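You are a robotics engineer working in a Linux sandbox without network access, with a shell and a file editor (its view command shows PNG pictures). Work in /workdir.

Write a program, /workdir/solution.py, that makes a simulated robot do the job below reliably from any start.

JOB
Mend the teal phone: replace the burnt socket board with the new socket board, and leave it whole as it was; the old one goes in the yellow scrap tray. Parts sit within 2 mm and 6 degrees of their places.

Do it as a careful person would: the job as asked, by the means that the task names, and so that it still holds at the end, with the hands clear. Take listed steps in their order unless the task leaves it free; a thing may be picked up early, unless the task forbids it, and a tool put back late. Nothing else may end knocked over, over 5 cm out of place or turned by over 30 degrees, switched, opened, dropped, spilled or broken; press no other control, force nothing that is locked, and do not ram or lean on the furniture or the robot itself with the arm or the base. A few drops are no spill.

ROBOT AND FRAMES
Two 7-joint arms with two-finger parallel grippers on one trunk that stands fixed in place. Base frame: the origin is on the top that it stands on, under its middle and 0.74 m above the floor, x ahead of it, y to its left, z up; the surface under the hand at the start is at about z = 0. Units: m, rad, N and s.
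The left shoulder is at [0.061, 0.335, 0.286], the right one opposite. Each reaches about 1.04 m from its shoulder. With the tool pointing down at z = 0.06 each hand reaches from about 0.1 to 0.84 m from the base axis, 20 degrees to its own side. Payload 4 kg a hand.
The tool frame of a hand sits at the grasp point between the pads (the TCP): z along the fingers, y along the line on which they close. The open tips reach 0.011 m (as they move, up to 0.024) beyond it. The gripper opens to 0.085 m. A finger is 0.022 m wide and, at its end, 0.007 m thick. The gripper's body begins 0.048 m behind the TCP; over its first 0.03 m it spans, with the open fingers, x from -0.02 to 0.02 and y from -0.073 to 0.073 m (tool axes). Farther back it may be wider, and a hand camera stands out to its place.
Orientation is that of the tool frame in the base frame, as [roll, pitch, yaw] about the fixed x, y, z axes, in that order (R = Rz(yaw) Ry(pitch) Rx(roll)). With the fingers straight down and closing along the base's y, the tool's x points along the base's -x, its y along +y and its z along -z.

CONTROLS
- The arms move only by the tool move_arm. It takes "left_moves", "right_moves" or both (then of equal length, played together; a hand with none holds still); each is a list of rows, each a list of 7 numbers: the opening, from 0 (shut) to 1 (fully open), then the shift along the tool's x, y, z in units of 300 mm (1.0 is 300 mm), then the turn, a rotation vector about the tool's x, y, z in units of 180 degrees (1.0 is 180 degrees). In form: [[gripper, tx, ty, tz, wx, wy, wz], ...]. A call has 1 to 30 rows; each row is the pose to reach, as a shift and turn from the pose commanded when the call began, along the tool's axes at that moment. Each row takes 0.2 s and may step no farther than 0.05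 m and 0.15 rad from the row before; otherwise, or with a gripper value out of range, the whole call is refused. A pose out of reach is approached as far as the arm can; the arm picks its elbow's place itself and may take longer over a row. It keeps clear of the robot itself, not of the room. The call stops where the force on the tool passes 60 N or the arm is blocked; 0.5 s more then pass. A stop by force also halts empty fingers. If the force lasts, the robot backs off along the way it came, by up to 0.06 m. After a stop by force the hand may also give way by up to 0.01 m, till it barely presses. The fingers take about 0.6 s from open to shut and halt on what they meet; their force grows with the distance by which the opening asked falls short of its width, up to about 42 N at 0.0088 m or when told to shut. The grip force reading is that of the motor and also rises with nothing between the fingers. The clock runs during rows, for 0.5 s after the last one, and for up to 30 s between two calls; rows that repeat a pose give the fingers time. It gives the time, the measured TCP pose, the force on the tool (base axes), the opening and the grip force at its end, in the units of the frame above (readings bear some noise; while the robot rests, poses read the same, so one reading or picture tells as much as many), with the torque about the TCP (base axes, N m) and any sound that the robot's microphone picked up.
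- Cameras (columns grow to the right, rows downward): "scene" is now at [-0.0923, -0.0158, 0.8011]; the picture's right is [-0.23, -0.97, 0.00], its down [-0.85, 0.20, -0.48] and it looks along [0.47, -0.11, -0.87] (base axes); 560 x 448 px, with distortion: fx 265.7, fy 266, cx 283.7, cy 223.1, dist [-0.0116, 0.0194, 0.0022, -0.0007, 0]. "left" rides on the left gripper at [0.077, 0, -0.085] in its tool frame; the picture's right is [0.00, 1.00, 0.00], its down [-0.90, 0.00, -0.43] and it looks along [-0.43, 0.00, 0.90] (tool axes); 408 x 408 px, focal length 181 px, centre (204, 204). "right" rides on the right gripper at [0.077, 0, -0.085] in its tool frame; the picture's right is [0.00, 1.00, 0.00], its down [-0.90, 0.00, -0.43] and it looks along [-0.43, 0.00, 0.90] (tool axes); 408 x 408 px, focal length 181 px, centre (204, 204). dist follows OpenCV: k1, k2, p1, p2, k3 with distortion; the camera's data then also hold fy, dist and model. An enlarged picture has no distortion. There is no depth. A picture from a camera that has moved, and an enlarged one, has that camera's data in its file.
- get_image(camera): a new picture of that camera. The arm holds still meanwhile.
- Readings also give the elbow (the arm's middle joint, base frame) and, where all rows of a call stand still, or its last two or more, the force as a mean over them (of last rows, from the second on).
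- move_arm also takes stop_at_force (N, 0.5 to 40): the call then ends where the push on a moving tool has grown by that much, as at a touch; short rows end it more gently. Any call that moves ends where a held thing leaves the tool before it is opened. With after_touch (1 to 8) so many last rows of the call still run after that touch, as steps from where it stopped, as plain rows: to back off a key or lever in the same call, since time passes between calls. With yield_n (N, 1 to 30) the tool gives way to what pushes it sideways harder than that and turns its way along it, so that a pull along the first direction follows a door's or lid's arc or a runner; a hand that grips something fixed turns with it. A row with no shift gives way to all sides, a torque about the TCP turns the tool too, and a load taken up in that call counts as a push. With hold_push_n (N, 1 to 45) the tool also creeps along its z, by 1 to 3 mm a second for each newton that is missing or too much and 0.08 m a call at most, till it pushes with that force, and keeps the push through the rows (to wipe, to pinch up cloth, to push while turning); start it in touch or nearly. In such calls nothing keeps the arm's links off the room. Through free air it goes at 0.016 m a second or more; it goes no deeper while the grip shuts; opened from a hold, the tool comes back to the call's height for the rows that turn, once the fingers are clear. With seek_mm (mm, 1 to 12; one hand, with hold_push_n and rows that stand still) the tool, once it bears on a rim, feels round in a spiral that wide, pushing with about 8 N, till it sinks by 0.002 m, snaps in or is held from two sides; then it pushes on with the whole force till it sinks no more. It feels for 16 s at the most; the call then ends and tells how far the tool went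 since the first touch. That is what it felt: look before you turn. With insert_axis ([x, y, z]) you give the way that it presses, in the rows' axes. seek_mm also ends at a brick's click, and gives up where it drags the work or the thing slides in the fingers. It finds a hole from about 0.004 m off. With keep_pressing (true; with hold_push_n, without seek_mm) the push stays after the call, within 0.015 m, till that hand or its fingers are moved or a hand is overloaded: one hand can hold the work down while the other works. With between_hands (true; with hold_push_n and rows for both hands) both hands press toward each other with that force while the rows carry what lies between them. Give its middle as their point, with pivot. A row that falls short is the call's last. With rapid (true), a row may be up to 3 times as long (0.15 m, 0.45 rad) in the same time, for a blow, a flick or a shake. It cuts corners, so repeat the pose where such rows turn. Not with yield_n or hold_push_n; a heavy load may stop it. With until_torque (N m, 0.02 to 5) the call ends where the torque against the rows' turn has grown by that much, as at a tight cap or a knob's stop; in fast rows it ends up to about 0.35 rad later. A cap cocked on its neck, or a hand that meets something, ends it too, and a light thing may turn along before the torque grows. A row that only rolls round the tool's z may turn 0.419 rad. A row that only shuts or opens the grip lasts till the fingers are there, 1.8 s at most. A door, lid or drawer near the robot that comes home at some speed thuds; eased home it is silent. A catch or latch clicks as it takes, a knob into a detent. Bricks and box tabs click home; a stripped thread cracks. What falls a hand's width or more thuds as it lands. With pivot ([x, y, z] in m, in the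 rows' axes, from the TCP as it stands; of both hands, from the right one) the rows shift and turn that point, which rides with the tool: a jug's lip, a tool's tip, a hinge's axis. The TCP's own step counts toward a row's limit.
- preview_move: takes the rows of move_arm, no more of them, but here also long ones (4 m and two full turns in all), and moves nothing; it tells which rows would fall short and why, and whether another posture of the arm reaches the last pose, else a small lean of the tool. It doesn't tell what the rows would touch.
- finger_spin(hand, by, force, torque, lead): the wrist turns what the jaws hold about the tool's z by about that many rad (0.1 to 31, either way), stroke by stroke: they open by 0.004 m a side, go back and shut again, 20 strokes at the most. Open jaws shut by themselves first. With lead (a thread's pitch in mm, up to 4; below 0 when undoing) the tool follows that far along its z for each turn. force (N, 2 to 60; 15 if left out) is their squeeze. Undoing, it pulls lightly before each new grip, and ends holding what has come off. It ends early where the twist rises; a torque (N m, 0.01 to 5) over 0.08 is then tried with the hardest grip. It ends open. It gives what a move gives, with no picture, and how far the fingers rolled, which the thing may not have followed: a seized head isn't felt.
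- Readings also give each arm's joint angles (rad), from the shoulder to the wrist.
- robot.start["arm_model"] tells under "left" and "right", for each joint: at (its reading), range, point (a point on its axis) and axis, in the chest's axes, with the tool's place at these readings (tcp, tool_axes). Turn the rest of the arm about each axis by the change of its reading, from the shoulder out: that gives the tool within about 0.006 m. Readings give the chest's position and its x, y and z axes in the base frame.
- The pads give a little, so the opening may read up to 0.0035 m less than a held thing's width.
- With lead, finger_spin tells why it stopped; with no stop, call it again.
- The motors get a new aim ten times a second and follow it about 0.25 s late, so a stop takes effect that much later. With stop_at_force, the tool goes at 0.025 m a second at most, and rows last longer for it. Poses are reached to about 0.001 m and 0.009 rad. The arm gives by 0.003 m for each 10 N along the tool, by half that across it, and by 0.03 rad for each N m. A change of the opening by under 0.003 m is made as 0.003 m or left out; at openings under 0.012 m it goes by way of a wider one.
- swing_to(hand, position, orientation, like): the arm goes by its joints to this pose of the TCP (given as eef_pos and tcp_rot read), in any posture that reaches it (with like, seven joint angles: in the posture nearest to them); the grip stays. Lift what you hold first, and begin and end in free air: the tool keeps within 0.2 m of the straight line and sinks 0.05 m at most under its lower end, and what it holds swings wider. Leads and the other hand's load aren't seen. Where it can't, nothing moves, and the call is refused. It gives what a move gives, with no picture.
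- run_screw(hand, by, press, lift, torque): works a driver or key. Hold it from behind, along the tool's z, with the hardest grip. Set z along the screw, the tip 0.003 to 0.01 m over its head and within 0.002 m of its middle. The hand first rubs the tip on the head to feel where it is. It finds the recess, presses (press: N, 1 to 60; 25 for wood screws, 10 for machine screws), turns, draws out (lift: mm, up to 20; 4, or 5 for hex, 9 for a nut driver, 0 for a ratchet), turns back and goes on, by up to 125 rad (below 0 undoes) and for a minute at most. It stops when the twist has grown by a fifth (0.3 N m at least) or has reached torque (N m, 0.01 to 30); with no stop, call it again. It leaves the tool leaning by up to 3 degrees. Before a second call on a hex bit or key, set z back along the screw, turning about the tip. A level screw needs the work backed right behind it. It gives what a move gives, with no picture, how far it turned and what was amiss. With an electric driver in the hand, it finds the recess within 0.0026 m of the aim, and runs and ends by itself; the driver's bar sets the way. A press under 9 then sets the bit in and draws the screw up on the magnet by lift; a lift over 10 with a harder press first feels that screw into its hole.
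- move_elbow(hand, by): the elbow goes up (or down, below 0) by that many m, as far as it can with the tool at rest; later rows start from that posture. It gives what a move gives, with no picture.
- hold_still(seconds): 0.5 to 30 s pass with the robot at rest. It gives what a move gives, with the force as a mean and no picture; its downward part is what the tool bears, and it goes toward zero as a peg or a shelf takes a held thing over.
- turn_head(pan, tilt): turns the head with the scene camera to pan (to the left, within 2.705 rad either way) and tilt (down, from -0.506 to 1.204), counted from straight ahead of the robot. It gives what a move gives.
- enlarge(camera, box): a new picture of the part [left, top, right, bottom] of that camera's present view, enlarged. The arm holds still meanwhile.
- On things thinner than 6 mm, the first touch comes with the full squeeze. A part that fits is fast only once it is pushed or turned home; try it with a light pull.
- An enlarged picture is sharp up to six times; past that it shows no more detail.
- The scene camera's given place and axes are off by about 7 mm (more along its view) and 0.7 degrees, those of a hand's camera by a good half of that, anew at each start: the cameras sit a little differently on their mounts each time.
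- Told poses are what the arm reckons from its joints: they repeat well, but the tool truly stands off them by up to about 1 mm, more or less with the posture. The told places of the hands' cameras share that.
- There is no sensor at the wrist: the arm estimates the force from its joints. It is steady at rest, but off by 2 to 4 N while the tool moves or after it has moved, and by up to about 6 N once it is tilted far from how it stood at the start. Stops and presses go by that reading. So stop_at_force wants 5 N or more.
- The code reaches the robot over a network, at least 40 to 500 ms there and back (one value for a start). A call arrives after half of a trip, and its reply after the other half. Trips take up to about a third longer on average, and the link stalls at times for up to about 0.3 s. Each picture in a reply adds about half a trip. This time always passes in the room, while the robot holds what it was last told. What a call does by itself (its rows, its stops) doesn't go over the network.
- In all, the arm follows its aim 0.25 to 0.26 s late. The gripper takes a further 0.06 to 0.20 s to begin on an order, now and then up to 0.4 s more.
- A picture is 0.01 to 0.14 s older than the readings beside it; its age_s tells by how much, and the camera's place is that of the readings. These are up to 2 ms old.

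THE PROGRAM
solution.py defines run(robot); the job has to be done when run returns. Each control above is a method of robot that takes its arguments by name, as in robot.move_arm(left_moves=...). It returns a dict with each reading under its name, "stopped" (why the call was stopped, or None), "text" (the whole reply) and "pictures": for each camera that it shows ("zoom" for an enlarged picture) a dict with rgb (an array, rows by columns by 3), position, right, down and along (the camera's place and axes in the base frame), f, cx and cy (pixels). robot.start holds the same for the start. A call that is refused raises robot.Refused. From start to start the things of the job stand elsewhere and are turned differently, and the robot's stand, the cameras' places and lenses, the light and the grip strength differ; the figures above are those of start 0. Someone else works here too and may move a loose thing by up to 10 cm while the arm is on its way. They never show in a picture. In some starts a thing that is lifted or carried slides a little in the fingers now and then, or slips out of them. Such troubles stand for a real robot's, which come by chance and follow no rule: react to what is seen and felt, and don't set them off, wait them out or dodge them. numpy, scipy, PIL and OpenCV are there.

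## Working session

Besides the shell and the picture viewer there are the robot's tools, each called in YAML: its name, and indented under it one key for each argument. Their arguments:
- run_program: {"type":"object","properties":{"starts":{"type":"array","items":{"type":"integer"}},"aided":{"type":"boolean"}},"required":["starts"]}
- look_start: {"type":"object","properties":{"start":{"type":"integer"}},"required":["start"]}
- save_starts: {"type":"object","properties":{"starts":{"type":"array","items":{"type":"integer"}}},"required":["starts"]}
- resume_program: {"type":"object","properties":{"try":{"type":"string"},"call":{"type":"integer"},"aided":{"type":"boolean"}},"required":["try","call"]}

Start 0 reads:
time: 0.0
left_eef_pos: [0.442, 0.1263, 0.2746]
left_tcp_rot: [3.142, 0.0, 3.141]
left_force: [0.0, 0.0, 0.0]
left_wrist_torque: [0.0, 0.0, 0.0]
left_grip_width: 0.0851
left_gripper_force: 0.1
left_joint angles: [0.117, 0.377, -0.527, 1.555, 0.195, 1.264, 2.47]
left_elbow: [0.212, 0.3181, 0.6779]
right_eef_pos: [0.4594, -0.29, 0.2973]
right_tcp_rot: [3.14, 0.0, -3.14]
right_force: [0.0, 0.0, 0.0]
right_wrist_torque: [0.0, 0.0, 0.0]
right_grip_width: 0.0851
right_gripper_force: 0.1
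right_joint angles: [-0.754, 0.658, -1.491, 1.588, 0.656, 1.508, 2.379]
right_elbow: [0.2361, -0.5108, 0.6231]
chest position: [0.0001, -0.0001, 0.2858]
chest axes: [[1.0, -0.0002, 0.0], [0.0002, 1.0, 0.0], [0.0, 0.0, 1.0]]
head pan, tilt: [-0.229, 1.065]
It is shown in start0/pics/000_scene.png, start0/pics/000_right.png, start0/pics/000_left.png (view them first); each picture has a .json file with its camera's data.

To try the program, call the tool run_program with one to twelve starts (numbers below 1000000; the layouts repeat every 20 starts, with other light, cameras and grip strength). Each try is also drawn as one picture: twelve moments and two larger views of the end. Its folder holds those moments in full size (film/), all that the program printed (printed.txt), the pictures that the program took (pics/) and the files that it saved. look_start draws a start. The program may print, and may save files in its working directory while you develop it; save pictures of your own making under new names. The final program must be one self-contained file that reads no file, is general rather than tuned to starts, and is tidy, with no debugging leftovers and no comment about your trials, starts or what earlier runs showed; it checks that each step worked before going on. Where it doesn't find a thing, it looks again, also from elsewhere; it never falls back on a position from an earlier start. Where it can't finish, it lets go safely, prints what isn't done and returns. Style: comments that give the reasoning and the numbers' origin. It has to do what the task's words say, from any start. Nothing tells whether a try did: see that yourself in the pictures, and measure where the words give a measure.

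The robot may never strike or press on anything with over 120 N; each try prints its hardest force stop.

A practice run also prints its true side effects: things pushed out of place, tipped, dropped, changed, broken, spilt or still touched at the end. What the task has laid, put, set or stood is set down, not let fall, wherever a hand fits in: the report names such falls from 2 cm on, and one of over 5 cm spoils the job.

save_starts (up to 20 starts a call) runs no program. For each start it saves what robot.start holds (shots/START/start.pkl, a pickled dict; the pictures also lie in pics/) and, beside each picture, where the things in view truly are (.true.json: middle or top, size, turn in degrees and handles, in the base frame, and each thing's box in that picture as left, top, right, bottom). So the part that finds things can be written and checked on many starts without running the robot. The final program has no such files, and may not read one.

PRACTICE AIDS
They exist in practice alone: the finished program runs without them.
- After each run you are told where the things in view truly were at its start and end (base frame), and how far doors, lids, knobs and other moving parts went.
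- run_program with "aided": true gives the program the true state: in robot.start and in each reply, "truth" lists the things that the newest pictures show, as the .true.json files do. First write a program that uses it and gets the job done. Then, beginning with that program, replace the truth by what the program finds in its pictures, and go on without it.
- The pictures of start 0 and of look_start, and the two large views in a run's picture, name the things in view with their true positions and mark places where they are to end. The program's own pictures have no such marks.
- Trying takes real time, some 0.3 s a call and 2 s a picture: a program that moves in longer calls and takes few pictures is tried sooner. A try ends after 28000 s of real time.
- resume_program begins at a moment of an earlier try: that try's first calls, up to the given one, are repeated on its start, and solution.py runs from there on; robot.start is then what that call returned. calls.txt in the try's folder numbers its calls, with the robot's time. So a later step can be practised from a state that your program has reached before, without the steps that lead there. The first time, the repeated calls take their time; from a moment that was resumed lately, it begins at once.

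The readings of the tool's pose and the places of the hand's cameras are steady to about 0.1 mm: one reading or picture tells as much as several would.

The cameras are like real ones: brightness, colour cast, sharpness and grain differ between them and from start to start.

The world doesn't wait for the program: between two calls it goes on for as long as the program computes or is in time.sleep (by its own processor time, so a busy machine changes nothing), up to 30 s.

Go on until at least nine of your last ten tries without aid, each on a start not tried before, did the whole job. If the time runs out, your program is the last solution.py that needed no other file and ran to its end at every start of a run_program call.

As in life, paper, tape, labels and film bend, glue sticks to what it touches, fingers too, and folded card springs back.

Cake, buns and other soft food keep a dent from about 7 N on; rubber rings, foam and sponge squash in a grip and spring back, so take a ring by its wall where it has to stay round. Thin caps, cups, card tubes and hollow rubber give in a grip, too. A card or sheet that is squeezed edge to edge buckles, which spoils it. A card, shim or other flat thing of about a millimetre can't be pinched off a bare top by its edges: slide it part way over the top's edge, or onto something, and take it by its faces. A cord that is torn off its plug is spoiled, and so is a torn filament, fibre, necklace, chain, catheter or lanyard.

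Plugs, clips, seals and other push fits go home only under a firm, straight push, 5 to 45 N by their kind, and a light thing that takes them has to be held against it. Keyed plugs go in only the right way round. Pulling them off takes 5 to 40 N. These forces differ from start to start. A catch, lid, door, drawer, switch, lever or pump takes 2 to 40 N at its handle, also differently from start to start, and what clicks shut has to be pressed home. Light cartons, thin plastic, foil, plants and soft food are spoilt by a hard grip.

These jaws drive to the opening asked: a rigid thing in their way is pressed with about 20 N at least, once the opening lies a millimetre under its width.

```bash
cd /workdir; ls -laR . | head -60; cat start0/pics/*.json; nproc; free -g; python3 -c "import cv2, numpy, scipy; print(cv2.__version__, numpy.__version__, scipy.__version__)"
```

```text
.:
total 16
drwxr-xr-x  4 agent agent 4096 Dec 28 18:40 .
drwxr-xr-x 22 root  root  4096 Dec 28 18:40 ..
drwxr-xr-x  2 agent agent 4096 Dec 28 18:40 pics
drwxr-xr-x  3 agent agent 4096 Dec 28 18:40 start0

./pics:
total 8
drwxr-xr-x 2 agent agent 4096 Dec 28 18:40 .
drwxr-xr-x 4 agent agent 4096 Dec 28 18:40 ..

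./start0:
total 12
drwxr-xr-x 3 agent agent 4096 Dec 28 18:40 .
drwxr-xr-x 4 agent agent 4096 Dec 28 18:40 ..
drwxr-xr-x 2 agent agent 4096 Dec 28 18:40 pics

./start0/pics:
total 820
drwxr-xr-x 2 agent agent   4096 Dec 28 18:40 .
drwxr-xr-x 3 agent agent   4096 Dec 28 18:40 ..
-rw-r--r-- 1 agent agent    194 Jan  1  1970 000_left.json
-rw-r--r-- 1 agent agent 232982 Jan  1  1970 000_left.png
-rw-r--r-- 1 agent agent    197 Jan  1  1970 000_right.json
-rw-r--r-- 1 agent agent 231475 Jan  1  1970 000_right.png
-rw-r--r-- 1 agent agent    280 Jan  1  1970 000_scene.json
-rw-r--r-- 1 agent agent 351276 Jan  1  1970 000_scene.png
{"position": [0.3651, 0.126, 0.3588], "right": [0.0001, 1.0, -0.001], "down": [0.9034, 0.0003, 0.4288], "along": [0.4288, -0.0009, -0.9034], "f": 181.2, "cx": 204.0, "cy": 204.0, "age_s": 0.033}{"position": [0.3831, -0.2902, 0.3823], "right": [-0.0009, 1.0, -0.0001], "down": [0.9032, 0.0008, 0.4292], "along": [0.4292, 0.0003, -0.9032], "f": 181.2, "cx": 204.0, "cy": 204.0, "age_s": 0.036}{"position": [-0.0923, -0.0158, 0.8011], "right": [-0.2273, -0.9738, 0.0], "down": [-0.8517, 0.1988, -0.4848], "along": [0.4721, -0.1102, -0.8746], "f": 265.7, "cx": 283.7, "cy": 223.1, "fy": 266.0, "dist": [-0.0116, 0.0194, 0.0022, -0.0007, 0], "model": "radial", "age_s": 0.049}2
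               total        used        free      shared  buff/cache   available
Mem:               3           0           3           0           0           3
Swap:              0           0           0
4.12.0 2.3.5 1.16.1
```

View /workdir/start0/pics/000_scene.png

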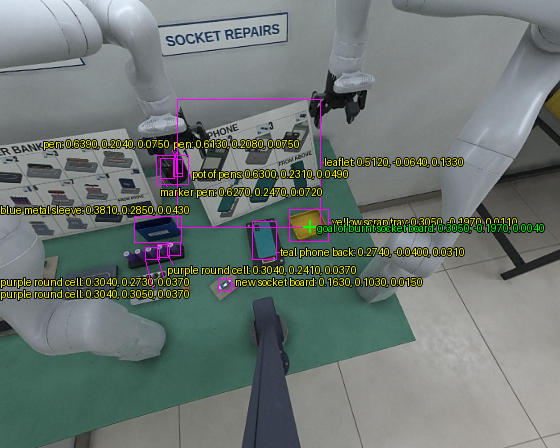

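View /workdir/start0/pics/000_right.png

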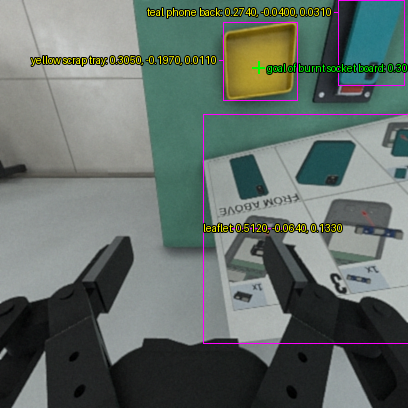

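View /workdir/start0/pics/000_left.png

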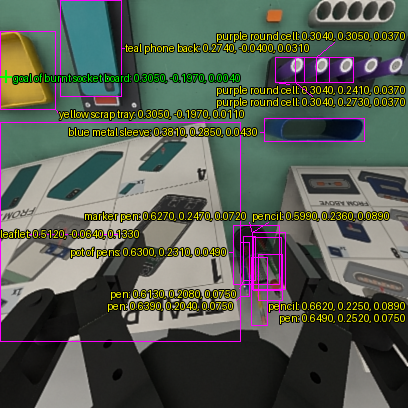

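save_starts:
  starts: [0,1,2,3,4,5,6,7,8,9,10,11,12,13,14,15,16,17,18,19]

```text
shots/0: start.pkl, pics/000_scene.true.json, pics/000_right.true.json, pics/000_left.true.json
shots/1: start.pkl, pics/000_scene.true.json, pics/000_right.true.json, pics/000_left.true.json
shots/2: start.pkl, pics/000_scene.true.json, pics/000_right.true.json, pics/000_left.true.json
shots/3: start.pkl, pics/000_scene.true.json, pics/000_right.true.json, pics/000_left.true.json
shots/4: start.pkl, pics/000_scene.true.json, pics/000_right.true.json, pics/000_left.true.json
shots/5: start.pkl, pics/000_scene.true.json, pics/000_right.true.json, pics/000_left.true.json
shots/6: start.pkl, pics/000_scene.true.json, pics/000_right.true.json, pics/000_left.true.json
shots/7: start.pkl, pics/000_scene.true.json, pics/000_right.true.json, pics/000_left.true.json
shots/8: start.pkl, pics/000_scene.true.json, pics/000_right.true.json, pics/000_left.true.json
shots/9: start.pkl, pics/000_scene.true.json, pics/000_right.true.json, pics/000_left.true.json
shots/10: start.pkl, pics/000_scene.true.json, pics/000_right.true.json, pics/000_left.true.json
shots/11: start.pkl, pics/000_scene.true.json, pics/000_right.true.json, pics/000_left.true.json
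shots/12: start.pkl, pics/000_scene.true.json, pics/000_right.true.json, pics/000_left.true.json
shots/13: start.pkl, pics/000_scene.true.json, pics/000_right.true.json, pics/000_left.true.json
shots/14: start.pkl, pics/000_scene.true.json, pics/000_right.true.json, pics/000_left.true.json
shots/15: start.pkl, pics/000_scene.true.json, pics/000_right.true.json, pics/000_left.true.json
shots/16: start.pkl, pics/000_scene.true.json, pics/000_right.true.json, pics/000_left.true.json
shots/17: start.pkl, pics/000_scene.true.json, pics/000_right.true.json, pics/000_left.true.json
shots/18: start.pkl, pics/000_scene.true.json, pics/000_right.true.json, pics/000_left.true.json
shots/19: start.pkl, pics/000_scene.true.json, pics/000_right.true.json, pics/000_left.true.json
```

```bash
cd /workdir; cat shots/0/pics/000_scene.true.json; echo; python3 -c "
import pickle
d=pickle.load(open('shots/0/start.pkl','rb'))
for k,v in d.items():
    if k=='pictures':
        for c,p in v.items(): print(c,{a:(b if a!='rgb' else b.shape) for a,b in p.items()})
    else: print(k,repr(v)[:3000])
"
python3 -c "
import cv2,numpy as np
for j in range(4):
    ims=[cv2.imread(f'shots/{i}/pics/000_scene.png') for i in range(j*6,min(20,j*6+6))]
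    for k,im in enumerate(ims): cv2.putText(im,str(j*6+k),(5,30),0,1,(0,0,255),2)
    while len(ims)<6: ims.append(np.zeros_like(ims[0]))
    cv2.imwrite(f'pics/ov{j}.png',np.vstack([np.hstack(ims[:3]),np.hstack(ims[3:])]))
"
```

```text
{"time_s": 0.0, "things": [{"name": "new socket board", "centre": [0.163, 0.103, 0.015], "size": [0.04, 0.014, 0.003], "yaw": -63.0, "tilt": 0, "foot_top_z": [0.013, 0.016], "box": [218, 279, 231, 290]}, {"name": "teal phone back", "centre": [0.274, -0.04, 0.031], "size": [0.058, 0.124, 0.008], "yaw": -90.0, "tilt": 0, "foot_top_z": [0.027, 0.035], "box": [252, 221, 276, 259]}, {"name": "yellow scrap tray", "top": [0.305, -0.197, 0.004], "size": [0.1, 0.08], "yaw": -84.0}, {"name": "pencil", "centre": [0.599, 0.236, 0.089], "size": [0.172, 0.008, 0.008], "yaw": -9.0, "tilt": 83, "foot_top_z": [0.004, 0.175]}, {"name": "pen", "centre": [0.613, 0.208, 0.075], "size": [0.142, 0.012, 0.01], "yaw": 49.0, "tilt": 83, "foot_top_z": [0.003, 0.146], "box": [173, 159, 182, 176]}, {"name": "leaflet", "centre": [0.512, -0.064, 0.133], "size": [0.42, 0.193, 0.265], "yaw": -78.0, "tilt": 0, "foot_top_z": [0.0, 0.265], "box": [177, 99, 320, 227]}, {"name": "blue metal sleeve", "centre": [0.381, 0.285, 0.043], "size": [0.113, 0.029, 0.086], "yaw": -90.0, "tilt": 0, "foot_top_z": [0.0, 0.086], "box": [134, 216, 181, 242]}, {"name": "pen", "centre": [0.639, 0.204, 0.075], "size": [0.142, 0.012, 0.01], "yaw": 111.0, "tilt": 96, "foot_top_z": [0.003, 0.146], "box": [176, 159, 182, 173]}, {"name": "purple round cell", "centre": [0.304, 0.241, 0.037], "size": [0.018, 0.018, 0.065], "yaw": -90.0, "tilt": 0, "foot_top_z": [0.004, 0.069], "box": [167, 242, 180, 255]}, {"name": "marker pen", "centre": [0.627, 0.247, 0.072], "size": [0.135, 0.02, 0.018], "yaw": 37.0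, "tilt": 90, "foot_top_z": [0.004, 0.139], "box": [160, 158, 174, 178]}, {"name": "pencil", "centre": [0.662, 0.225, 0.089], "size": [0.172, 0.008, 0.008], "yaw": 170.0, "tilt": 96, "foot_top_z": [0.003, 0.175]}, {"name": "pen", "centre": [0.649, 0.252, 0.075], "size": [0.142, 0.012, 0.01], "yaw": -132.0, "tilt": 91, "foot_top_z": [0.003, 0.146]}, {"name": "purple round cell", "centre": [0.304, 0.273, 0.037], "size": [0.018, 0.018, 0.065], "yaw": -90.0, "tilt": 0, "foot_top_z": [0.004, 0.069], "box": [157, 244, 169, 257]}, {"name": "pot of pens", "centre": [0.63, 0.231, 0.049], "size": [0.08, 0.08, 0.098], "yaw": -70.0, "tilt": 0, "foot_top_z": [0.0, 0.098], "box": [156, 155, 188, 184]}, {"name": "purple round cell", "centre": [0.304, 0.305, 0.037], "size": [0.018, 0.018, 0.065], "yaw": -90.0, "tilt": 0, "foot_top_z": [0.004, 0.069], "box": [145, 247, 159, 259]}, {"name": "yellow scrap tray", "centre": [0.305, -0.197, 0.011], "size": [0.11, 0.09, 0.022], "yaw": -84.0, "tilt": 0, "foot_top_z": [0.0, 0.022], "box": [289, 209, 328, 241]}]}
stopped None
text 'time: 0.0\nleft_eef_pos: [0.442, 0.1263, 0.2746]\nleft_tcp_rot: [3.142, 0.0, 3.141]\nleft_force: [0.0, 0.0, 0.0]\nleft_wrist_torque: [0.0, 0.0, 0.0]\nleft_grip_width: 0.0851\nleft_gripper_force: 0.1\nleft_joint angles: [0.117, 0.377, -0.527, 1.555, 0.195, 1.264, 2.47]\nleft_elbow: [0.212, 0.3181, 0.6779]\nright_eef_pos: [0.4594, -0.29, 0.2973]\nright_tcp_rot: [3.14, 0.0, -3.14]\nright_force: [0.0, 0.0, 0.0]\nright_wrist_torque: [0.0, 0.0, 0.0]\nright_grip_width: 0.0851\nright_gripper_force: 0.1\nright_joint angles: [-0.754, 0.658, -1.491, 1.588, 0.656, 1.508, 2.379]\nright_elbow: [0.2361, -0.5108, 0.6231]\nchest position: [0.0001, -0.0001, 0.2858]\nchest axes: [[1.0, -0.0002, 0.0], [0.0002, 1.0, 0.0], [0.0, 0.0, 1.0]]\nhead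 pan, tilt: [-0.229, 1.065]'
time 0.0
left_eef_pos [0.442, 0.1263, 0.2746]
left_tcp_rot [3.142, 0.0, 3.141]
left_force [0.0, 0.0, 0.0]
left_wrist_torque [0.0, 0.0, 0.0]
left_grip_width 0.0851
left_gripper_force 0.1
left_joint angles [0.117, 0.377, -0.527, 1.555, 0.195, 1.264, 2.47]
left_elbow [0.212, 0.3181, 0.6779]
right_eef_pos [0.4594, -0.29, 0.2973]
right_tcp_rot [3.14, 0.0, -3.14]
right_force [0.0, 0.0, 0.0]
right_wrist_torque [0.0, 0.0, 0.0]
right_grip_width 0.0851
right_gripper_force 0.1
right_joint angles [-0.754, 0.658, -1.491, 1.588, 0.656, 1.508, 2.379]
right_elbow [0.2361, -0.5108, 0.6231]
chest position [0.0001, -0.0001, 0.2858]
chest axes [[1.0, -0.0002, 0.0], [0.0002, 1.0, 0.0], [0.0, 0.0, 1.0]]
head pan, tilt [-0.229, 1.065]
scene {'position': array([-0.0923, -0.0158,  0.8011]), 'right': array([-0.2273, -0.9738,  0.    ]), 'down': array([-0.8517,  0.1988, -0.4848]), 'along': array([ 0.4721, -0.1102, -0.8746]), 'f': 265.7, 'cx': 283.7, 'cy': 223.1, 'fy': 266.0, 'dist': array([-0.0116,  0.0194,  0.0022, -0.0007,  0.    ]), 'model': 'radial', 'age_s': 0.049, 'rgb': (448, 560, 3)}
right {'position': array([ 0.3831, -0.2902,  0.3823]), 'right': array([-9.e-04,  1.e+00, -1.e-04]), 'down': array([9.032e-01, 8.000e-04, 4.292e-01]), 'along': array([ 4.292e-01,  3.000e-04, -9.032e-01]), 'f': 181.2, 'cx': 204.0, 'cy': 204.0, 'age_s': 0.036, 'rgb': (408, 408, 3)}
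left {'position': array([0.3651, 0.126 , 0.3588]), 'right': array([ 1.e-04,  1.e+00, -1.e-03]), 'down': array([9.034e-01, 3.000e-04, 4.288e-01]), 'along': array([ 4.288e-01, -9.000e-04, -9.034e-01]), 'f': 181.2, 'cx': 204.0, 'cy': 204.0, 'age_s': 0.033, 'rgb': (408, 408, 3)}
arm_model {'left': {'at': [0.11659, 0.37682, -0.52691, 1.55474, 0.1953, 1.26309, 2.46929], 'range': [[-3.05433, 3.05433], [-2.19911, 2.19911], [-3.05433, 3.05433], [0.03491, 2.53073], [-3.05433, 3.05433], [-2.04204, 2.04204], [-3.05433, 3.05433]], 'point': [[0.06, 0.33, -0.1283], [0.0606, 0.3353, 0.0], [0.1383, 0.3327, 0.1957], [0.2115, 0.3185, 0.3925], [0.3633, 0.1897, 0.3304], [0.4422, 0.1267, 0.2983], [0.442, 0.1266, 0.1309]], 'axis': [[0.0, 0.0, -1.0], [0.1163, 0.9932, 0.0], [0.3655, -0.0428, 0.9298], [0.565, 0.8041, -0.185], [0.7455, -0.5936, -0.3032], [0.6228, 0.7824, -0.0002], [-0.0003, 0.0, -1.0]], 'slides': [False, False, False, False, False, False, False], 'tcp': [0.442, 0.1266, -0.0112], 'tool_axes': [[-1.0, 0.0, 0.0003], [0.0, 1.0, 0.0], [-0.0003, 0.0, -1.0]]}, 'right': {'at': [-0.75468, 0.65816, -1.49086, 1.58773, 0.65677, 1.50762, 2.37976], 'range': [[-3.05433, 3.05433], [-2.19911, 2.19911], [-3.05433, 3.05433], [0.03491, 2.53073], [-3.05433, 3.05433], [-2.04204, 2.04204], [-3.05433, 3.05433]], 'point': [[0.06, -0.33, -0.1283], [0.0563, -0.3339, 0.0], [0.1457, -0.4267, 0.1665], [0.2361, -0.5111, 0.3368], [0.3832, -0.3635, 0.3277], [0.4594, -0.2903, 0.3211], [0.4594, -0.29, 0.1537]], 'axis': [[0.0, 0.0, 1.0], [0.6851, 0.7284, 0.0], [-0.4456, 0.4191, -0.7911], [-0.5197, 0.5984, 0.6098], [-0.7213, -0.6898, 0.0621], [-0.6911, 0.7227, 0.0005], [-0.0003, -0.001, 1.0]], 'slides': [False, False, False, False, False, False, False], 'tcp': [0.4594, -0.2898, 0.0116], 'tool_axes': [[-1.0, -0.0012,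 -0.0003], [-0.0012, 1.0, 0.001], [0.0003, 0.001, -1.0]]}}
```

View /workdir/pics/ov0.png

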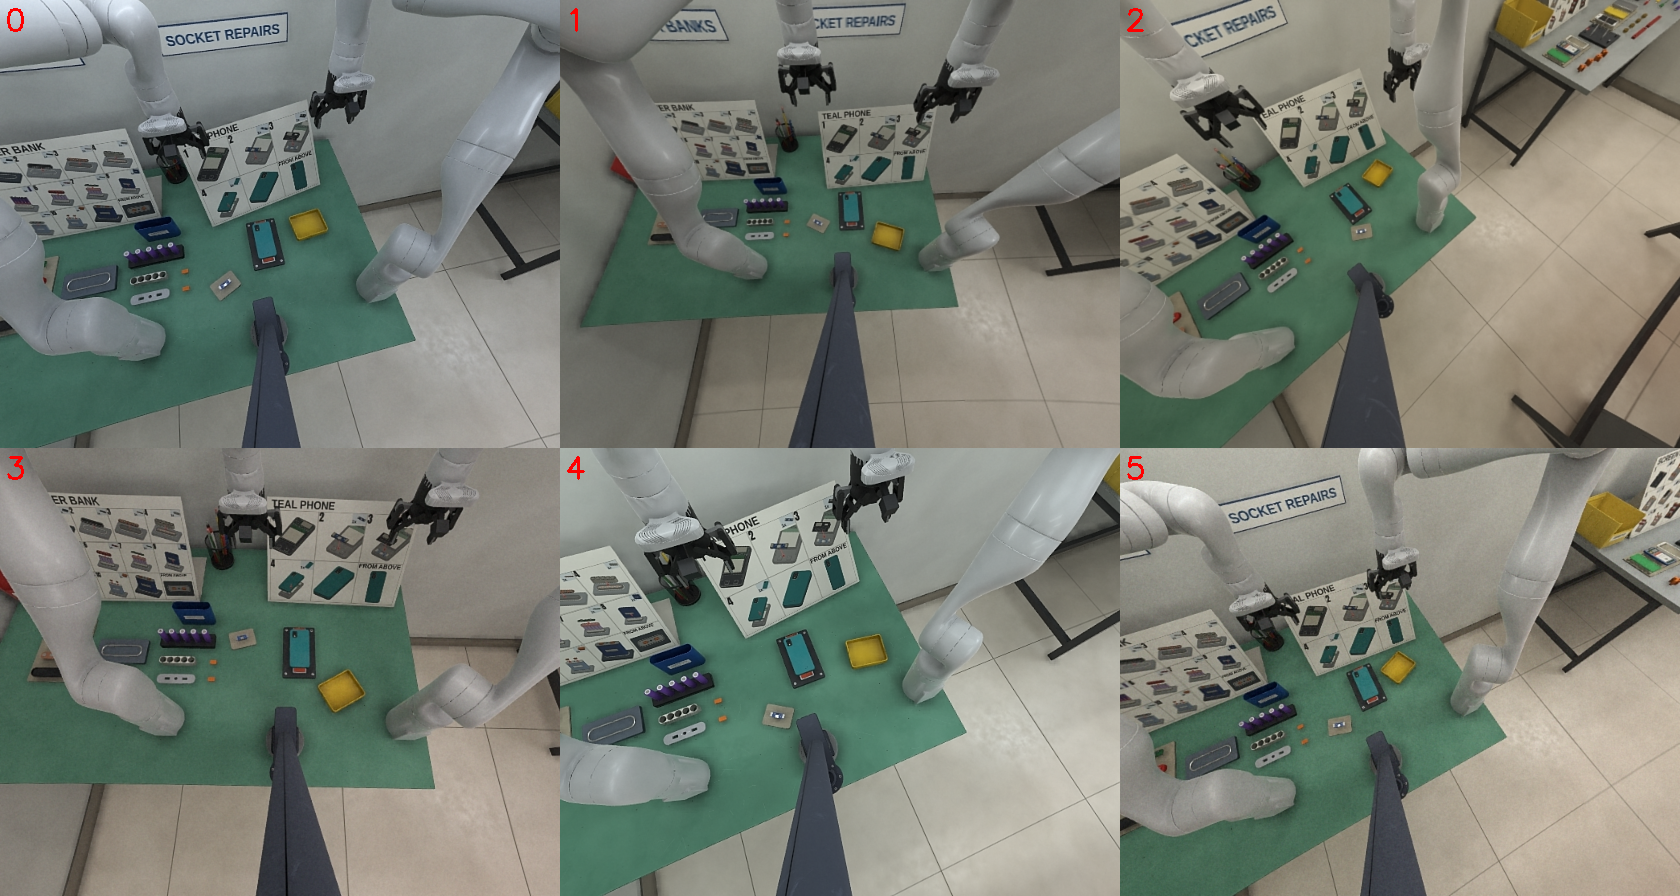

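```bash
cd /workdir; python3 -c "
import json,pickle
for i in range(20):
    T={}
    for c in ['scene','left','right']:
        for t in json.load(open(f'shots/{i}/pics/000_{c}.true.json'))['things']:
            if 'centre' in t: T[t['name']]=t
    d=pickle.load(open(f'shots/{i}/start.pkl','rb'))
    print(i,d['left_eef_pos'],d['right_eef_pos'],d['head pan, tilt'],d['chest position'])
    for n,t in T.items():
        if any(k in n for k in ['socket','phone','tray','leaflet']): print('    ',n,t['centre'],t['size'],t['yaw'])
    print('     others:',[n for n in T if not any(k in n for k in ['socket','phone','tray','leaflet'])])
"
```

```text
0 [0.442, 0.1263, 0.2746] [0.4594, -0.29, 0.2973] [-0.229, 1.065] [0.0001, -0.0001, 0.2858]
     new socket board [0.163, 0.103, 0.015] [0.04, 0.014, 0.003] -63.0
     teal phone back [0.274, -0.04, 0.031] [0.058, 0.124, 0.008] -90.0
     leaflet [0.512, -0.064, 0.133] [0.42, 0.193, 0.265] -78.0
     yellow scrap tray [0.305, -0.197, 0.011] [0.11, 0.09, 0.022] -84.0
     others: ['pencil', 'pen', 'blue metal sleeve', 'purple round cell', 'marker pen', 'pot of pens']
1 [0.4547, 0.0696, 0.3675] [0.3687, -0.2753, 0.364] [-0.047, 1.185] [-0.0, -0.0, 0.2858]
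     new socket board [0.223, 0.094, 0.015] [0.04, 0.014, 0.003] -119.0
     teal phone back [0.274, -0.04, 0.031] [0.058, 0.124, 0.008] -90.0
     leaflet [0.488, -0.149, 0.133] [0.42, 0.193, 0.265] -87.0
     yellow scrap tray [0.153, -0.177, 0.011] [0.11, 0.09, 0.022] -110.0
     others: ['pencil', 'pen', 'marker pen', 'blue metal sleeve', 'purple round cell', 'pot of pens', 'small parts board']
2 [0.4595, -0.0067, 0.3676] [0.4119, -0.5008, 0.2692] [-0.717, 1.201] [-0.0001, 0.0001, 0.2858]
     new socket board [0.192, -0.1, 0.015] [0.04, 0.014, 0.003] -119.0
     teal phone back [0.324, -0.14, 0.031] [0.058, 0.124, 0.008] -90.0
     yellow scrap tray [0.36, -0.313, 0.011] [0.11, 0.09, 0.022] -73.0
     leaflet [0.588, -0.251, 0.133] [0.42, 0.193, 0.265] -96.0
     others: ['pencil', 'pen', 'purple round cell', 'blue metal sleeve', 'marker pen', 'pot of pens', 'orange dust cap']
3 [0.451, 0.0899, 0.2588] [0.454, -0.2988, 0.2795] [0.017, 1.201] [0.0001, 0.0, 0.2859]
     new socket board [0.317, 0.138, 0.015] [0.04, 0.014, 0.003] -75.0
     teal phone back [0.274, -0.04, 0.031] [0.058, 0.124, 0.008] -90.0
     leaflet [0.549, -0.149, 0.133] [0.42, 0.193, 0.265] -92.0
     others: ['pencil', 'pen', 'small parts board', 'blue metal sleeve', 'marker pen', 'purple round cell', 'pot of pens', 'orange dust cap']
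4 [0.3677, 0.0789, 0.3313] [0.3693, -0.274, 0.3376] [-0.393, 1.201] [0.0002, -0.0001, 0.2857]
     new socket board [0.128, 0.075, 0.015] [0.04, 0.014, 0.003] -122.0
     teal phone back [0.274, -0.04, 0.031] [0.058, 0.124, 0.008] -90.0
     leaflet [0.528, -0.096, 0.133] [0.42, 0.193, 0.265] -81.0
     yellow scrap tray [0.214, -0.232, 0.011] [0.11, 0.09, 0.022] -99.0
     others: ['purple round cell', 'blue metal sleeve', 'pencil', 'pen', 'orange dust cap', 'black cell holder']
5 [0.444, 0.1193, 0.2586] [0.3987, -0.2299, 0.2825] [-0.459, 1.115] [-0.0, 0.0001, 0.2859]
     new socket board [0.178, 0.097, 0.015] [0.04, 0.014, 0.003] -105.0
     teal phone back [0.274, -0.04, 0.031] [0.058, 0.124, 0.008] -90.0
     leaflet [0.485, -0.099, 0.133] [0.42, 0.193, 0.265] -92.0
     yellow scrap tray [0.287, -0.18, 0.011] [0.11, 0.09, 0.022] -65.0
     others: ['pencil', 'pen', 'blue metal sleeve', 'purple round cell', 'marker pen', 'pot of pens']
6 [0.5366, 0.0872, 0.3171] [0.3618, -0.2838, 0.3578] [-0.607, 1.201] [0.0001, -0.0001, 0.2858]
     new socket board [0.164, 0.06, 0.015] [0.04, 0.014, 0.003] -80.0
     teal phone back [0.274, -0.04, 0.031] [0.058, 0.124, 0.008] -90.0
     leaflet [0.554, -0.165, 0.133] [0.42, 0.193, 0.265] -89.0
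     yellow scrap tray [0.292, -0.238, 0.011] [0.11, 0.09, 0.022] -83.0
     others: ['pencil', 'pen', 'marker pen', 'pot of pens', 'blue metal sleeve', 'purple round cell']
7 [0.4452, 0.1156, 0.2832] [0.4638, -0.2831, 0.3017] [-0.525, 1.038] [-0.0001, 0.0, 0.2858]
     new socket board [0.199, 0.118, 0.015] [0.04, 0.014, 0.003] -113.0
     teal phone back [0.274, -0.04, 0.031] [0.058, 0.124, 0.008] -90.0
     leaflet [0.483, -0.144, 0.133] [0.42, 0.193, 0.265] -99.0
     others: ['pencil', 'pen', 'blue metal sleeve', 'marker pen', 'purple round cell', 'pot of pens', 'black cell holder']
8 [0.3686, 0.0743, 0.3241] [0.4545, -0.2987, 0.3057] [0.201, 1.201] [-0.0001, 0.0001, 0.2859]
     new socket board [0.28, 0.093, 0.015] [0.04, 0.014, 0.003] -83.0
     teal phone back [0.324, -0.09, 0.031] [0.058, 0.124, 0.008] -90.0
     leaflet [0.566, -0.181, 0.133] [0.42, 0.193, 0.265] -89.0
     others: ['purple round cell', 'blue metal sleeve', 'small parts board', 'orange dust cap', 'black cell holder', 'pencil', 'white cell spacer']
9 [0.4546, 0.0683, 0.3678] [0.4586, -0.292, 0.32] [-0.463, 1.201] [0.0001, 0.0001, 0.2858]
     new socket board [0.218, 0.126, 0.015] [0.04, 0.014, 0.003] -80.0
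     teal phone back [0.274, -0.04, 0.031] [0.058, 0.124, 0.008] -90.0
     leaflet [0.511, -0.141, 0.133] [0.42, 0.193, 0.265] -85.0
     yellow scrap tray [0.22, -0.21, 0.011] [0.11, 0.09, 0.022] -112.0
     others: ['pencil', 'pen', 'marker pen', 'blue metal sleeve', 'purple round cell', 'pot of pens', 'small parts board']
10 [0.5018, 0.2082, 0.2714] [0.517, -0.2637, 0.2795] [-0.393, 1.194] [0.0001, 0.0002, 0.2857]
     new socket board [0.38, 0.12, 0.015] [0.04, 0.014, 0.003] -68.0
     teal phone back [0.324, -0.04, 0.031] [0.058, 0.124, 0.008] -90.0
     leaflet [0.55, -0.143, 0.133] [0.42, 0.193, 0.265] -88.0
     others: ['pencil', 'pen', 'blue metal sleeve', 'marker pen', 'purple round cell', 'pot of pens']
11 [0.4597, -0.0122, 0.3677] [0.4967, -0.4628, 0.2811] [-0.431, 1.141] [0.0002, 0.0, 0.2856]
     new socket board [0.258, 0.035, 0.015] [0.04, 0.014, 0.003] -109.0
     teal phone back [0.324, -0.09, 0.031] [0.058, 0.124, 0.008] -90.0
     leaflet [0.542, -0.103, 0.133] [0.42, 0.193, 0.265] -94.0
     yellow scrap tray [0.279, -0.288, 0.011] [0.11, 0.09, 0.022] -53.0
     others: ['pencil', 'pen', 'purple round cell', 'blue metal sleeve', 'small parts board', 'marker pen', 'pot of pens']
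12 [0.4522, 0.0818, 0.3532] [0.3636, -0.2808, 0.3627] [-0.368, 1.045] [0.0001, 0.0001, 0.2858]
     new socket board [0.324, 0.094, 0.015] [0.04, 0.014, 0.003] -65.0
     teal phone back [0.324, -0.09, 0.031] [0.058, 0.124, 0.008] -90.0
     leaflet [0.586, -0.103, 0.133] [0.42, 0.193, 0.265] -92.0
     others: ['pencil', 'blue metal sleeve', 'purple round cell', 'pen', 'small parts board', 'marker pen']
13 [0.448, 0.1044, 0.2838] [0.4556, -0.2953, 0.3513] [-0.101, 1.065] [-0.0, 0.0001, 0.2858]
     new socket board [0.23, 0.126, 0.015] [0.04, 0.014, 0.003] -60.0
     teal phone back [0.274, -0.04, 0.031] [0.058, 0.124, 0.008] -90.0
     leaflet [0.488, -0.108, 0.133] [0.42, 0.193, 0.265] -86.0
     others: ['pencil', 'pen', 'blue metal sleeve', 'marker pen', 'purple round cell', 'pot of pens', 'small parts board']
14 [0.4385, 0.1384, 0.3132] [0.5542, -0.3774, 0.2587] [0.195, 1.201] [0.0001, 0.0001, 0.2859]
     new socket board [0.358, 0.105, 0.015] [0.04, 0.014, 0.003] -71.0
     teal phone back [0.324, -0.04, 0.031] [0.058, 0.124, 0.008] -90.0
     leaflet [0.61, -0.146, 0.133] [0.42, 0.193, 0.265] -89.0
     others: ['purple round cell', 'blue metal sleeve', 'pencil', 'small parts board', 'pen', 'orange dust cap', 'marker pen', 'black cell holder']
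15 [0.3679, 0.0784, 0.3372] [0.4555, -0.2964, 0.3261] [-0.541, 1.141] [0.0, 0.0001, 0.2858]
     new socket board [0.218, 0.09, 0.015] [0.04, 0.014, 0.003] -98.0
     teal phone back [0.274, -0.04, 0.031] [0.058, 0.124, 0.008] -90.0
     leaflet [0.564, -0.1, 0.133] [0.42, 0.193, 0.265] -88.0
     yellow scrap tray [0.336, -0.193, 0.011] [0.11, 0.09, 0.022] -71.0
     others: ['purple round cell', 'blue metal sleeve', 'small parts board', 'pencil', 'pen', 'orange dust cap', 'black cell holder']
16 [0.5358, 0.0924, 0.288] [0.471, -0.2716, 0.2743] [-0.028, 1.124] [0.0001, 0.0, 0.2855]
     new socket board [0.173, 0.088, 0.015] [0.04, 0.014, 0.003] -73.0
     teal phone back [0.274, -0.04, 0.031] [0.058, 0.124, 0.008] -90.0
     leaflet [0.475, -0.091, 0.133] [0.42, 0.193, 0.265] -92.0
     yellow scrap tray [0.192, -0.215, 0.011] [0.11, 0.09, 0.022] -113.0
     others: ['pencil', 'pen', 'marker pen', 'pot of pens', 'blue metal sleeve', 'purple round cell']
17 [0.4558, 0.0611, 0.3675] [0.4759, -0.4236, 0.2674] [-0.414, 1.033] [-0.0001, -0.0001, 0.286]
     new socket board [0.269, 0.06, 0.015] [0.04, 0.014, 0.003] -111.0
     teal phone back [0.274, -0.09, 0.031] [0.058, 0.124, 0.008] -90.0
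     leaflet [0.495, -0.097, 0.133] [0.42, 0.193, 0.265] -94.0
     yellow scrap tray [0.261, -0.236, 0.011] [0.11, 0.09, 0.022] -126.0
     others: ['pencil', 'pen', 'marker pen', 'blue metal sleeve', 'purple round cell', 'pot of pens', 'small parts board']
18 [0.4407, 0.128, 0.3271] [0.4584, -0.2926, 0.33] [-0.26, 1.124] [-0.0001, 0.0001, 0.2859]
     new socket board [0.246, 0.086, 0.015] [0.04, 0.014, 0.003] -105.0
     teal phone back [0.274, -0.04, 0.031] [0.058, 0.124, 0.008] -90.0
     leaflet [0.547, -0.108, 0.133] [0.42, 0.193, 0.265] -88.0
     others: ['pencil', 'pen', 'blue metal sleeve', 'marker pen', 'purple round cell', 'pot of pens', 'small parts board']
19 [0.442, 0.1263, 0.3176] [0.4204, -0.3447, 0.2641] [-0.384, 1.201] [0.0, -0.0, 0.2858]
     new socket board [0.289, 0.086, 0.015] [0.04, 0.014, 0.003] -127.0
     teal phone back [0.274, -0.04, 0.031] [0.058, 0.124, 0.008] -90.0
     leaflet [0.528, -0.132, 0.133] [0.42, 0.193, 0.265] -103.0
     yellow scrap tray [0.227, -0.24, 0.011] [0.11, 0.09, 0.022] -110.0
     others: ['pencil', 'pen', 'blue metal sleeve', 'marker pen', 'purple round cell', 'pot of pens', 'small parts board']
```

```bash
mkdir -p /workdir/dev; cd /workdir; cat > dev/lib.py <<'EOF'
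import numpy as np, cv2, pickle
from scipy.spatial.transform import Rotation as Rot
np.set_printoptions(precision=4, suppress=True, linewidth=200)

def down(yaw=0.0, lean=0.0):
    """fingers down; yaw = direction of the tool's x in base; lean about the tool's y"""
    R = Rot.from_euler('xyz', [np.pi, 0, yaw]).as_matrix()
    return R @ Rot.from_rotvec([0, lean, 0]).as_matrix()

class Arm:
    def __init__(s, robot, hand):
        s.robot, s.hand = robot, hand
        s.take(robot.start); s.p, s.R = s.mp.copy(), s.mR.copy()
        s.grip = min(1.0, s.width/0.085)
    def take(s, r):
        h = s.hand
        s.r = r
        s.mp = np.array(r[h+'_eef_pos'], float)
        s.mR = Rot.from_euler('xyz', r[h+'_tcp_rot']).as_matrix()
        s.force = np.array(r[h+'_force'], float)
        s.torque = np.array(r[h+'_wrist_torque'], float)
        s.width = r[h+'_grip_width']
        s.gf = r[h+'_gripper_force']
        s.q = r[h+'_joint angles']
    def show(s, tag=''):
        print(f"[{tag}] t={s.r['time']} {s.hand} p={s.mp} err={(s.mp-s.p)*1000} rpy={Rot.from_matrix(s.mR).as_euler('xyz')} F={s.force} T={s.torque} w={s.width} gf={s.gf} stop={s.r['stopped']}")
    def row(s, p, R, g):
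        return [float(g)] + list(map(float, s.R.T@(p-s.p)/0.3)) + list(map(float, Rot.from_matrix(s.R.T@R).as_rotvec()/np.pi))
    def go(s, p=None, R=None, grip=None, step=0.04, hold=0, **kw):
        p = s.p.copy() if p is None else np.array(p, float)
        R = s.R.copy() if R is None else R
        g = s.grip if grip is None else grip
        rv = Rot.from_matrix(s.R.T@R).as_rotvec()
        n = max(1, int(np.ceil(max(np.linalg.norm(p-s.p)/step, np.linalg.norm(rv)/0.14))))
        p0, R0 = s.p.copy(), s.R.copy()
        poses = [(p0+(p-p0)*k/n, R0@Rot.from_rotvec(rv*k/n).as_matrix()) for k in range(1, n+1)] + [(p, R)]*hold
        for i in range(0, len(poses), 30):
            part = poses[i:i+30]
            r = s.robot.move_arm(**{s.hand+'_moves': [s.row(a, b, g) for a, b in part]}, **kw)
            s.take(r); s.grip = g
            if r['stopped']:
                s.p, s.R = s.mp.copy(), s.mR.copy()
                return r
            s.p, s.R = part[-1]
        return r
    def swing(s, p, R, like=None):
        kw = {} if like is None else {'like': list(like)}
        r = s.robot.swing_to(hand=s.hand, position=list(map(float, p)), orientation=list(map(float, Rot.from_matrix(R).as_euler('xyz'))), **kw)
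        s.take(r); s.p, s.R = np.array(p, float), R.copy()
        return r

def project(pic, P):
    d = np.asarray(P, float) - pic['position']
    z = d@pic['along']
    return np.stack([pic['cx']+pic['f']*(d@pic['right'])/z, pic['cy']+pic['f']*(d@pic['down'])/z], -1)

def zoom_at(robot, cam, pic, P, half):
    u, v = project(pic, P)
    h, w = pic['rgb'].shape[:2]
    u = min(max(u, half), w-half); v = min(max(v, half), h-half)
    return robot.enlarge(camera=cam, box=[int(u-half), int(v-half), int(u+half), int(v+half)])['pictures']['zoom']
EOF
cat > dev/t1.py <<'EOF'
def run(robot):
    L, Rr = Arm(robot,'left'), Arm(robot,'right')
    r = L.go([0.40,0.35,0.33]); print(r['text']); print(r.keys(), r['pictures'].keys())
    r = robot.get_image(camera='scene'); print(r['text'])
    pic = r['pictures']['scene']
    r = robot.enlarge(camera='scene', box=[175,90,330,235]); print(r['text'], {k:(v if k!='rgb' else v.shape) for k,v in r['pictures']['zoom'].items()})
    robot.enlarge(camera='scene', box=[180,110,260,190])
    robot.enlarge(camera='scene', box=[240,95,320,175])
    robot.enlarge(camera='scene', box=[200,160,280,230])
    robot.enlarge(camera='scene', box=[230,205,305,280])
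    robot.enlarge(camera='scene', box=[195,255,255,315])
    Rr.go([0.33,-0.06,0.25], down(np.pi)); Rr.show()
    pic = robot.get_image(camera='right')['pictures']['right']
    Rr.go([0.33,-0.04,0.12], down(np.pi)); Rr.show()
    pic = robot.get_image(camera='right')['pictures']['right']
    zoom_at(robot,'right',pic,[0.274,-0.04,0.03],100)
EOF
cat dev/lib.py dev/t1.py > solution.py
```

```text
(no output)
```

run_program:
  starts: [0]
  aided: true

```text
start 0: the program ran to its end; ended at 7 s after 13 calls; force stops 0; side effects: none; picture: runs/002_start0/film.png
truly, at the start (base frame, m): new socket board middle [0.163, 0.103, 0.015], turned -63.0 degrees; teal phone back middle [0.274, -0.04, 0.031], turned -90.0 degrees; yellow scrap tray top [0.305, -0.197, 0.004], turned -84.0 degrees; pencil middle [0.599, 0.236, 0.089], turned -9.0 degrees; pen middle [0.613, 0.208, 0.075], turned 49.0 degrees; leaflet middle [0.512, -0.064, 0.133], turned -78.0 degrees; blue metal sleeve middle [0.381, 0.285, 0.043], turned -90.0 degrees; pen middle [0.639, 0.204, 0.075], turned 111.0 degrees; purple round cell middle [0.304, 0.241, 0.037], turned -90.0 degrees; marker pen middle [0.627, 0.247, 0.072], turned 37.0 degrees; pencil middle [0.662, 0.225, 0.089], turned 170.0 degrees; pen middle [0.649, 0.252, 0.075], turned -132.0 degrees; purple round cell middle [0.304, 0.273, 0.037], turned -90.0 degrees; pot of pens middle [0.63, 0.231, 0.049], turned -70.0 degrees; purple round cell middle [0.304, 0.305, 0.037], turned -90.0 degrees; yellow scrap tray middle [0.305, -0.197, 0.011], turned -84.0 degrees
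truly, at the end (base frame, m): new socket board middle [0.163, 0.103, 0.015], turned -63.0 degrees; teal phone back middle [0.274, -0.04, 0.031], turned -90.0 degrees; yellow scrap tray top [0.305, -0.197, 0.004], turned -84.0 degrees; leaflet middle [0.512, -0.064, 0.133], turned -78.0 degrees; yellow scrap tray middle [0.305, -0.197, 0.011], turned -84.0 degrees; small parts board middle [0.163, 0.103, 0.007], turned -63.0 degrees; purple round cell middle [0.304, 0.241, 0.037], turned -90.0 degrees; blue metal sleeve middle [0.381, 0.285, 0.043], turned -90.0 degrees; orange dust cap middle [0.234, 0.22, 0.005], turned -90.0 degrees; purple round cell middle [0.304, 0.337, 0.037], turned -90.0 degrees; purple round cell middle [0.304, 0.369, 0.037], turned -90.0 degrees; purple round cell middle [0.304, 0.305, 0.037], turned -90.0 degrees; purple round cell middle [0.304, 0.273, 0.037], turned -90.0 degrees; leaflet middle [0.548, 0.5, 0.133], turned -90.0 degrees; orange dust cap middle [0.179, 0.22, 0.005], turned -90.0 degrees; pencil middle [0.599, 0.236, 0.089], turned -9.0 degrees
time: 2.3
left_eef_pos: [0.3995, 0.3505, 0.3303]
left_tcp_rot: [-3.14, 0.0, 3.141]
left_force: [0.3, -1.3, 0.9]
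left_wrist_torque: [0.29, 0.05, -0.11]
left_grip_width: 0.0851
left_gripper_force: 0.1
left_joint angles: [-0.883, 0.159, -0.944, 1.681, 0.131, 1.368, 3.06]
left_elbow: [0.0929, 0.383, 0.702]
right_eef_pos: [0.4594, -0.29, 0.2972]
right_tcp_rot: [3.14, 0.0, -3.14]
right_force: [-0.2, 0.0, -0.1]
right_wrist_torque: [-0.04, -0.02, -0.01]
right_grip_width: 0.0851
right_gripper_force: 0.1
right_joint angles: [-0.756, 0.658, -1.491, 1.588, 0.656, 1.508, 2.381]
right_elbow: [0.2361, -0.5108, 0.6231]
left joints allow a turn about the tool's z of: [0.0, -6.109]
chest position: [0.0001, -0.0001, 0.2858]
chest axes: [[1.0, 0.0, 0.0], [0.0, 1.0, 0.0], [0.0, 0.0, 1.0]]
head pan, tilt: [-0.229, 1.065]
dict_keys(['stopped', 'text', 'time', 'left_eef_pos', 'left_tcp_rot', 'left_force', 'left_wrist_torque', 'left_grip_width', 'left_gripper_force', 'left_joint angles', 'left_elbow', 'right_eef_pos', 'right_tcp_rot', 'right_force', 'right_wrist_torque', 'right_grip_width', 'right_gripper_force', 'right_joint angles', 'right_elbow', "left joints allow a turn about the tool's z of", 'chest position', 'chest axes', 'head pan, tilt', 'truth', 'pictures']) dict_keys([])
taken
3.06 times; it has an f, cx and cy of its own {'position': array([-0.0923, -0.0158,  0.8011]), 'right': array([-0.2271, -0.9739,  0.    ]), 'down': array([-0.8518,  0.1986, -0.4848]), 'along': array([ 0.4721, -0.1101, -0.8746]), 'f': 813.0, 'cx': 375.4, 'cy': 408.9, 'age_s': 0.022, 'rgb': (445, 560, 3)}
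[] t=5.2 right p=[ 0.3299 -0.0597  0.2493] err=[-0.1  0.3 -0.7] rpy=[-3.138   0.     -3.1412] F=[ 0.5  1.2 -2.2] T=[-0.18 -0.04  0.03] w=0.0851 gf=0.0 stop=None
[] t=6.8 right p=[ 0.3297 -0.04    0.1197] err=[-0.3  0.  -0.3] rpy=[ 3.1412  0.     -3.14  ] F=[-1.7  1.7 -1.3] T=[-0.13 -0.29  0.02] w=0.0851 gf=0.1 stop=None
```

```bash
cd /workdir; ls -R runs/002_start0; cat runs/002_start0/calls.txt
```

```text
runs/002_start0:
calls.txt
film
film.png
pics
printed.txt
solution.py

runs/002_start0/film:
00_0s.png
01_0s.png
02_0s.png
03_2s.png
04_2s.png
05_2s.png
06_2s.png
07_2s.png
08_2s.png
09_7s.png
10_7s.png
11_7s.png

runs/002_start0/pics:
000_left.json
000_left.png
000_right.json
000_right.png
000_scene.json
000_scene.png
002_scene.json
002_scene.png
003_zoom.json
003_zoom.png
004_zoom.json
004_zoom.png
005_zoom.json
005_zoom.png
006_zoom.json
006_zoom.png
007_zoom.json
007_zoom.png
008_zoom.json
008_zoom.png
010_right.json
010_right.png
012_right.json
012_right.png
013_zoom.json
013_zoom.png
1 2.3 s move_arm
2 2.3 s get_image
3 2.5 s enlarge
4 2.6 s enlarge
5 2.7 s enlarge
6 2.8 s enlarge
7 3.1 s enlarge
8 3.2 s enlarge
9 5.2 s move_arm
10 5.2 s get_image
11 6.8 s move_arm
12 6.9 s get_image
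13 7.0 s enlarge
```

```bash
cd /workdir; cat > dev/mont.py <<'EOF'
import sys,cv2,numpy as np,os
out=sys.argv[1]; cols=int(sys.argv[2]); size=int(sys.argv[3]); fs=sys.argv[4:]
ims=[]
for f in fs:
    im=cv2.imread(f); h,w=im.shape[:2]; s=size/max(h,w)
    im=cv2.resize(im,None,fx=s,fy=s,interpolation=cv2.INTER_CUBIC if s>1 else cv2.INTER_AREA)
    c=np.zeros((size,size,3),np.uint8); c[:im.shape[0],:im.shape[1]]=im[:size,:size]
    p=f.split('/'); cv2.putText(c,(p[1] if len(p)>2 else '')+' '+p[-1][:-4],(3,14),0,0.45,(0,255,255),1)
    ims.append(c)
while len(ims)%cols: ims.append(np.zeros_like(ims[0]))
cv2.imwrite(out,np.vstack([np.hstack(ims[i:i+cols]) for i in range(0,len(ims),cols)]))
EOF
python3 dev/mont.py pics/m.png 3 560 runs/002_start0/pics/00[3-8]_zoom.png;  python3 dev/mont.py pics/m2.png 3 560 runs/002_start0/pics/01*.png
```

```text
(no output)
```

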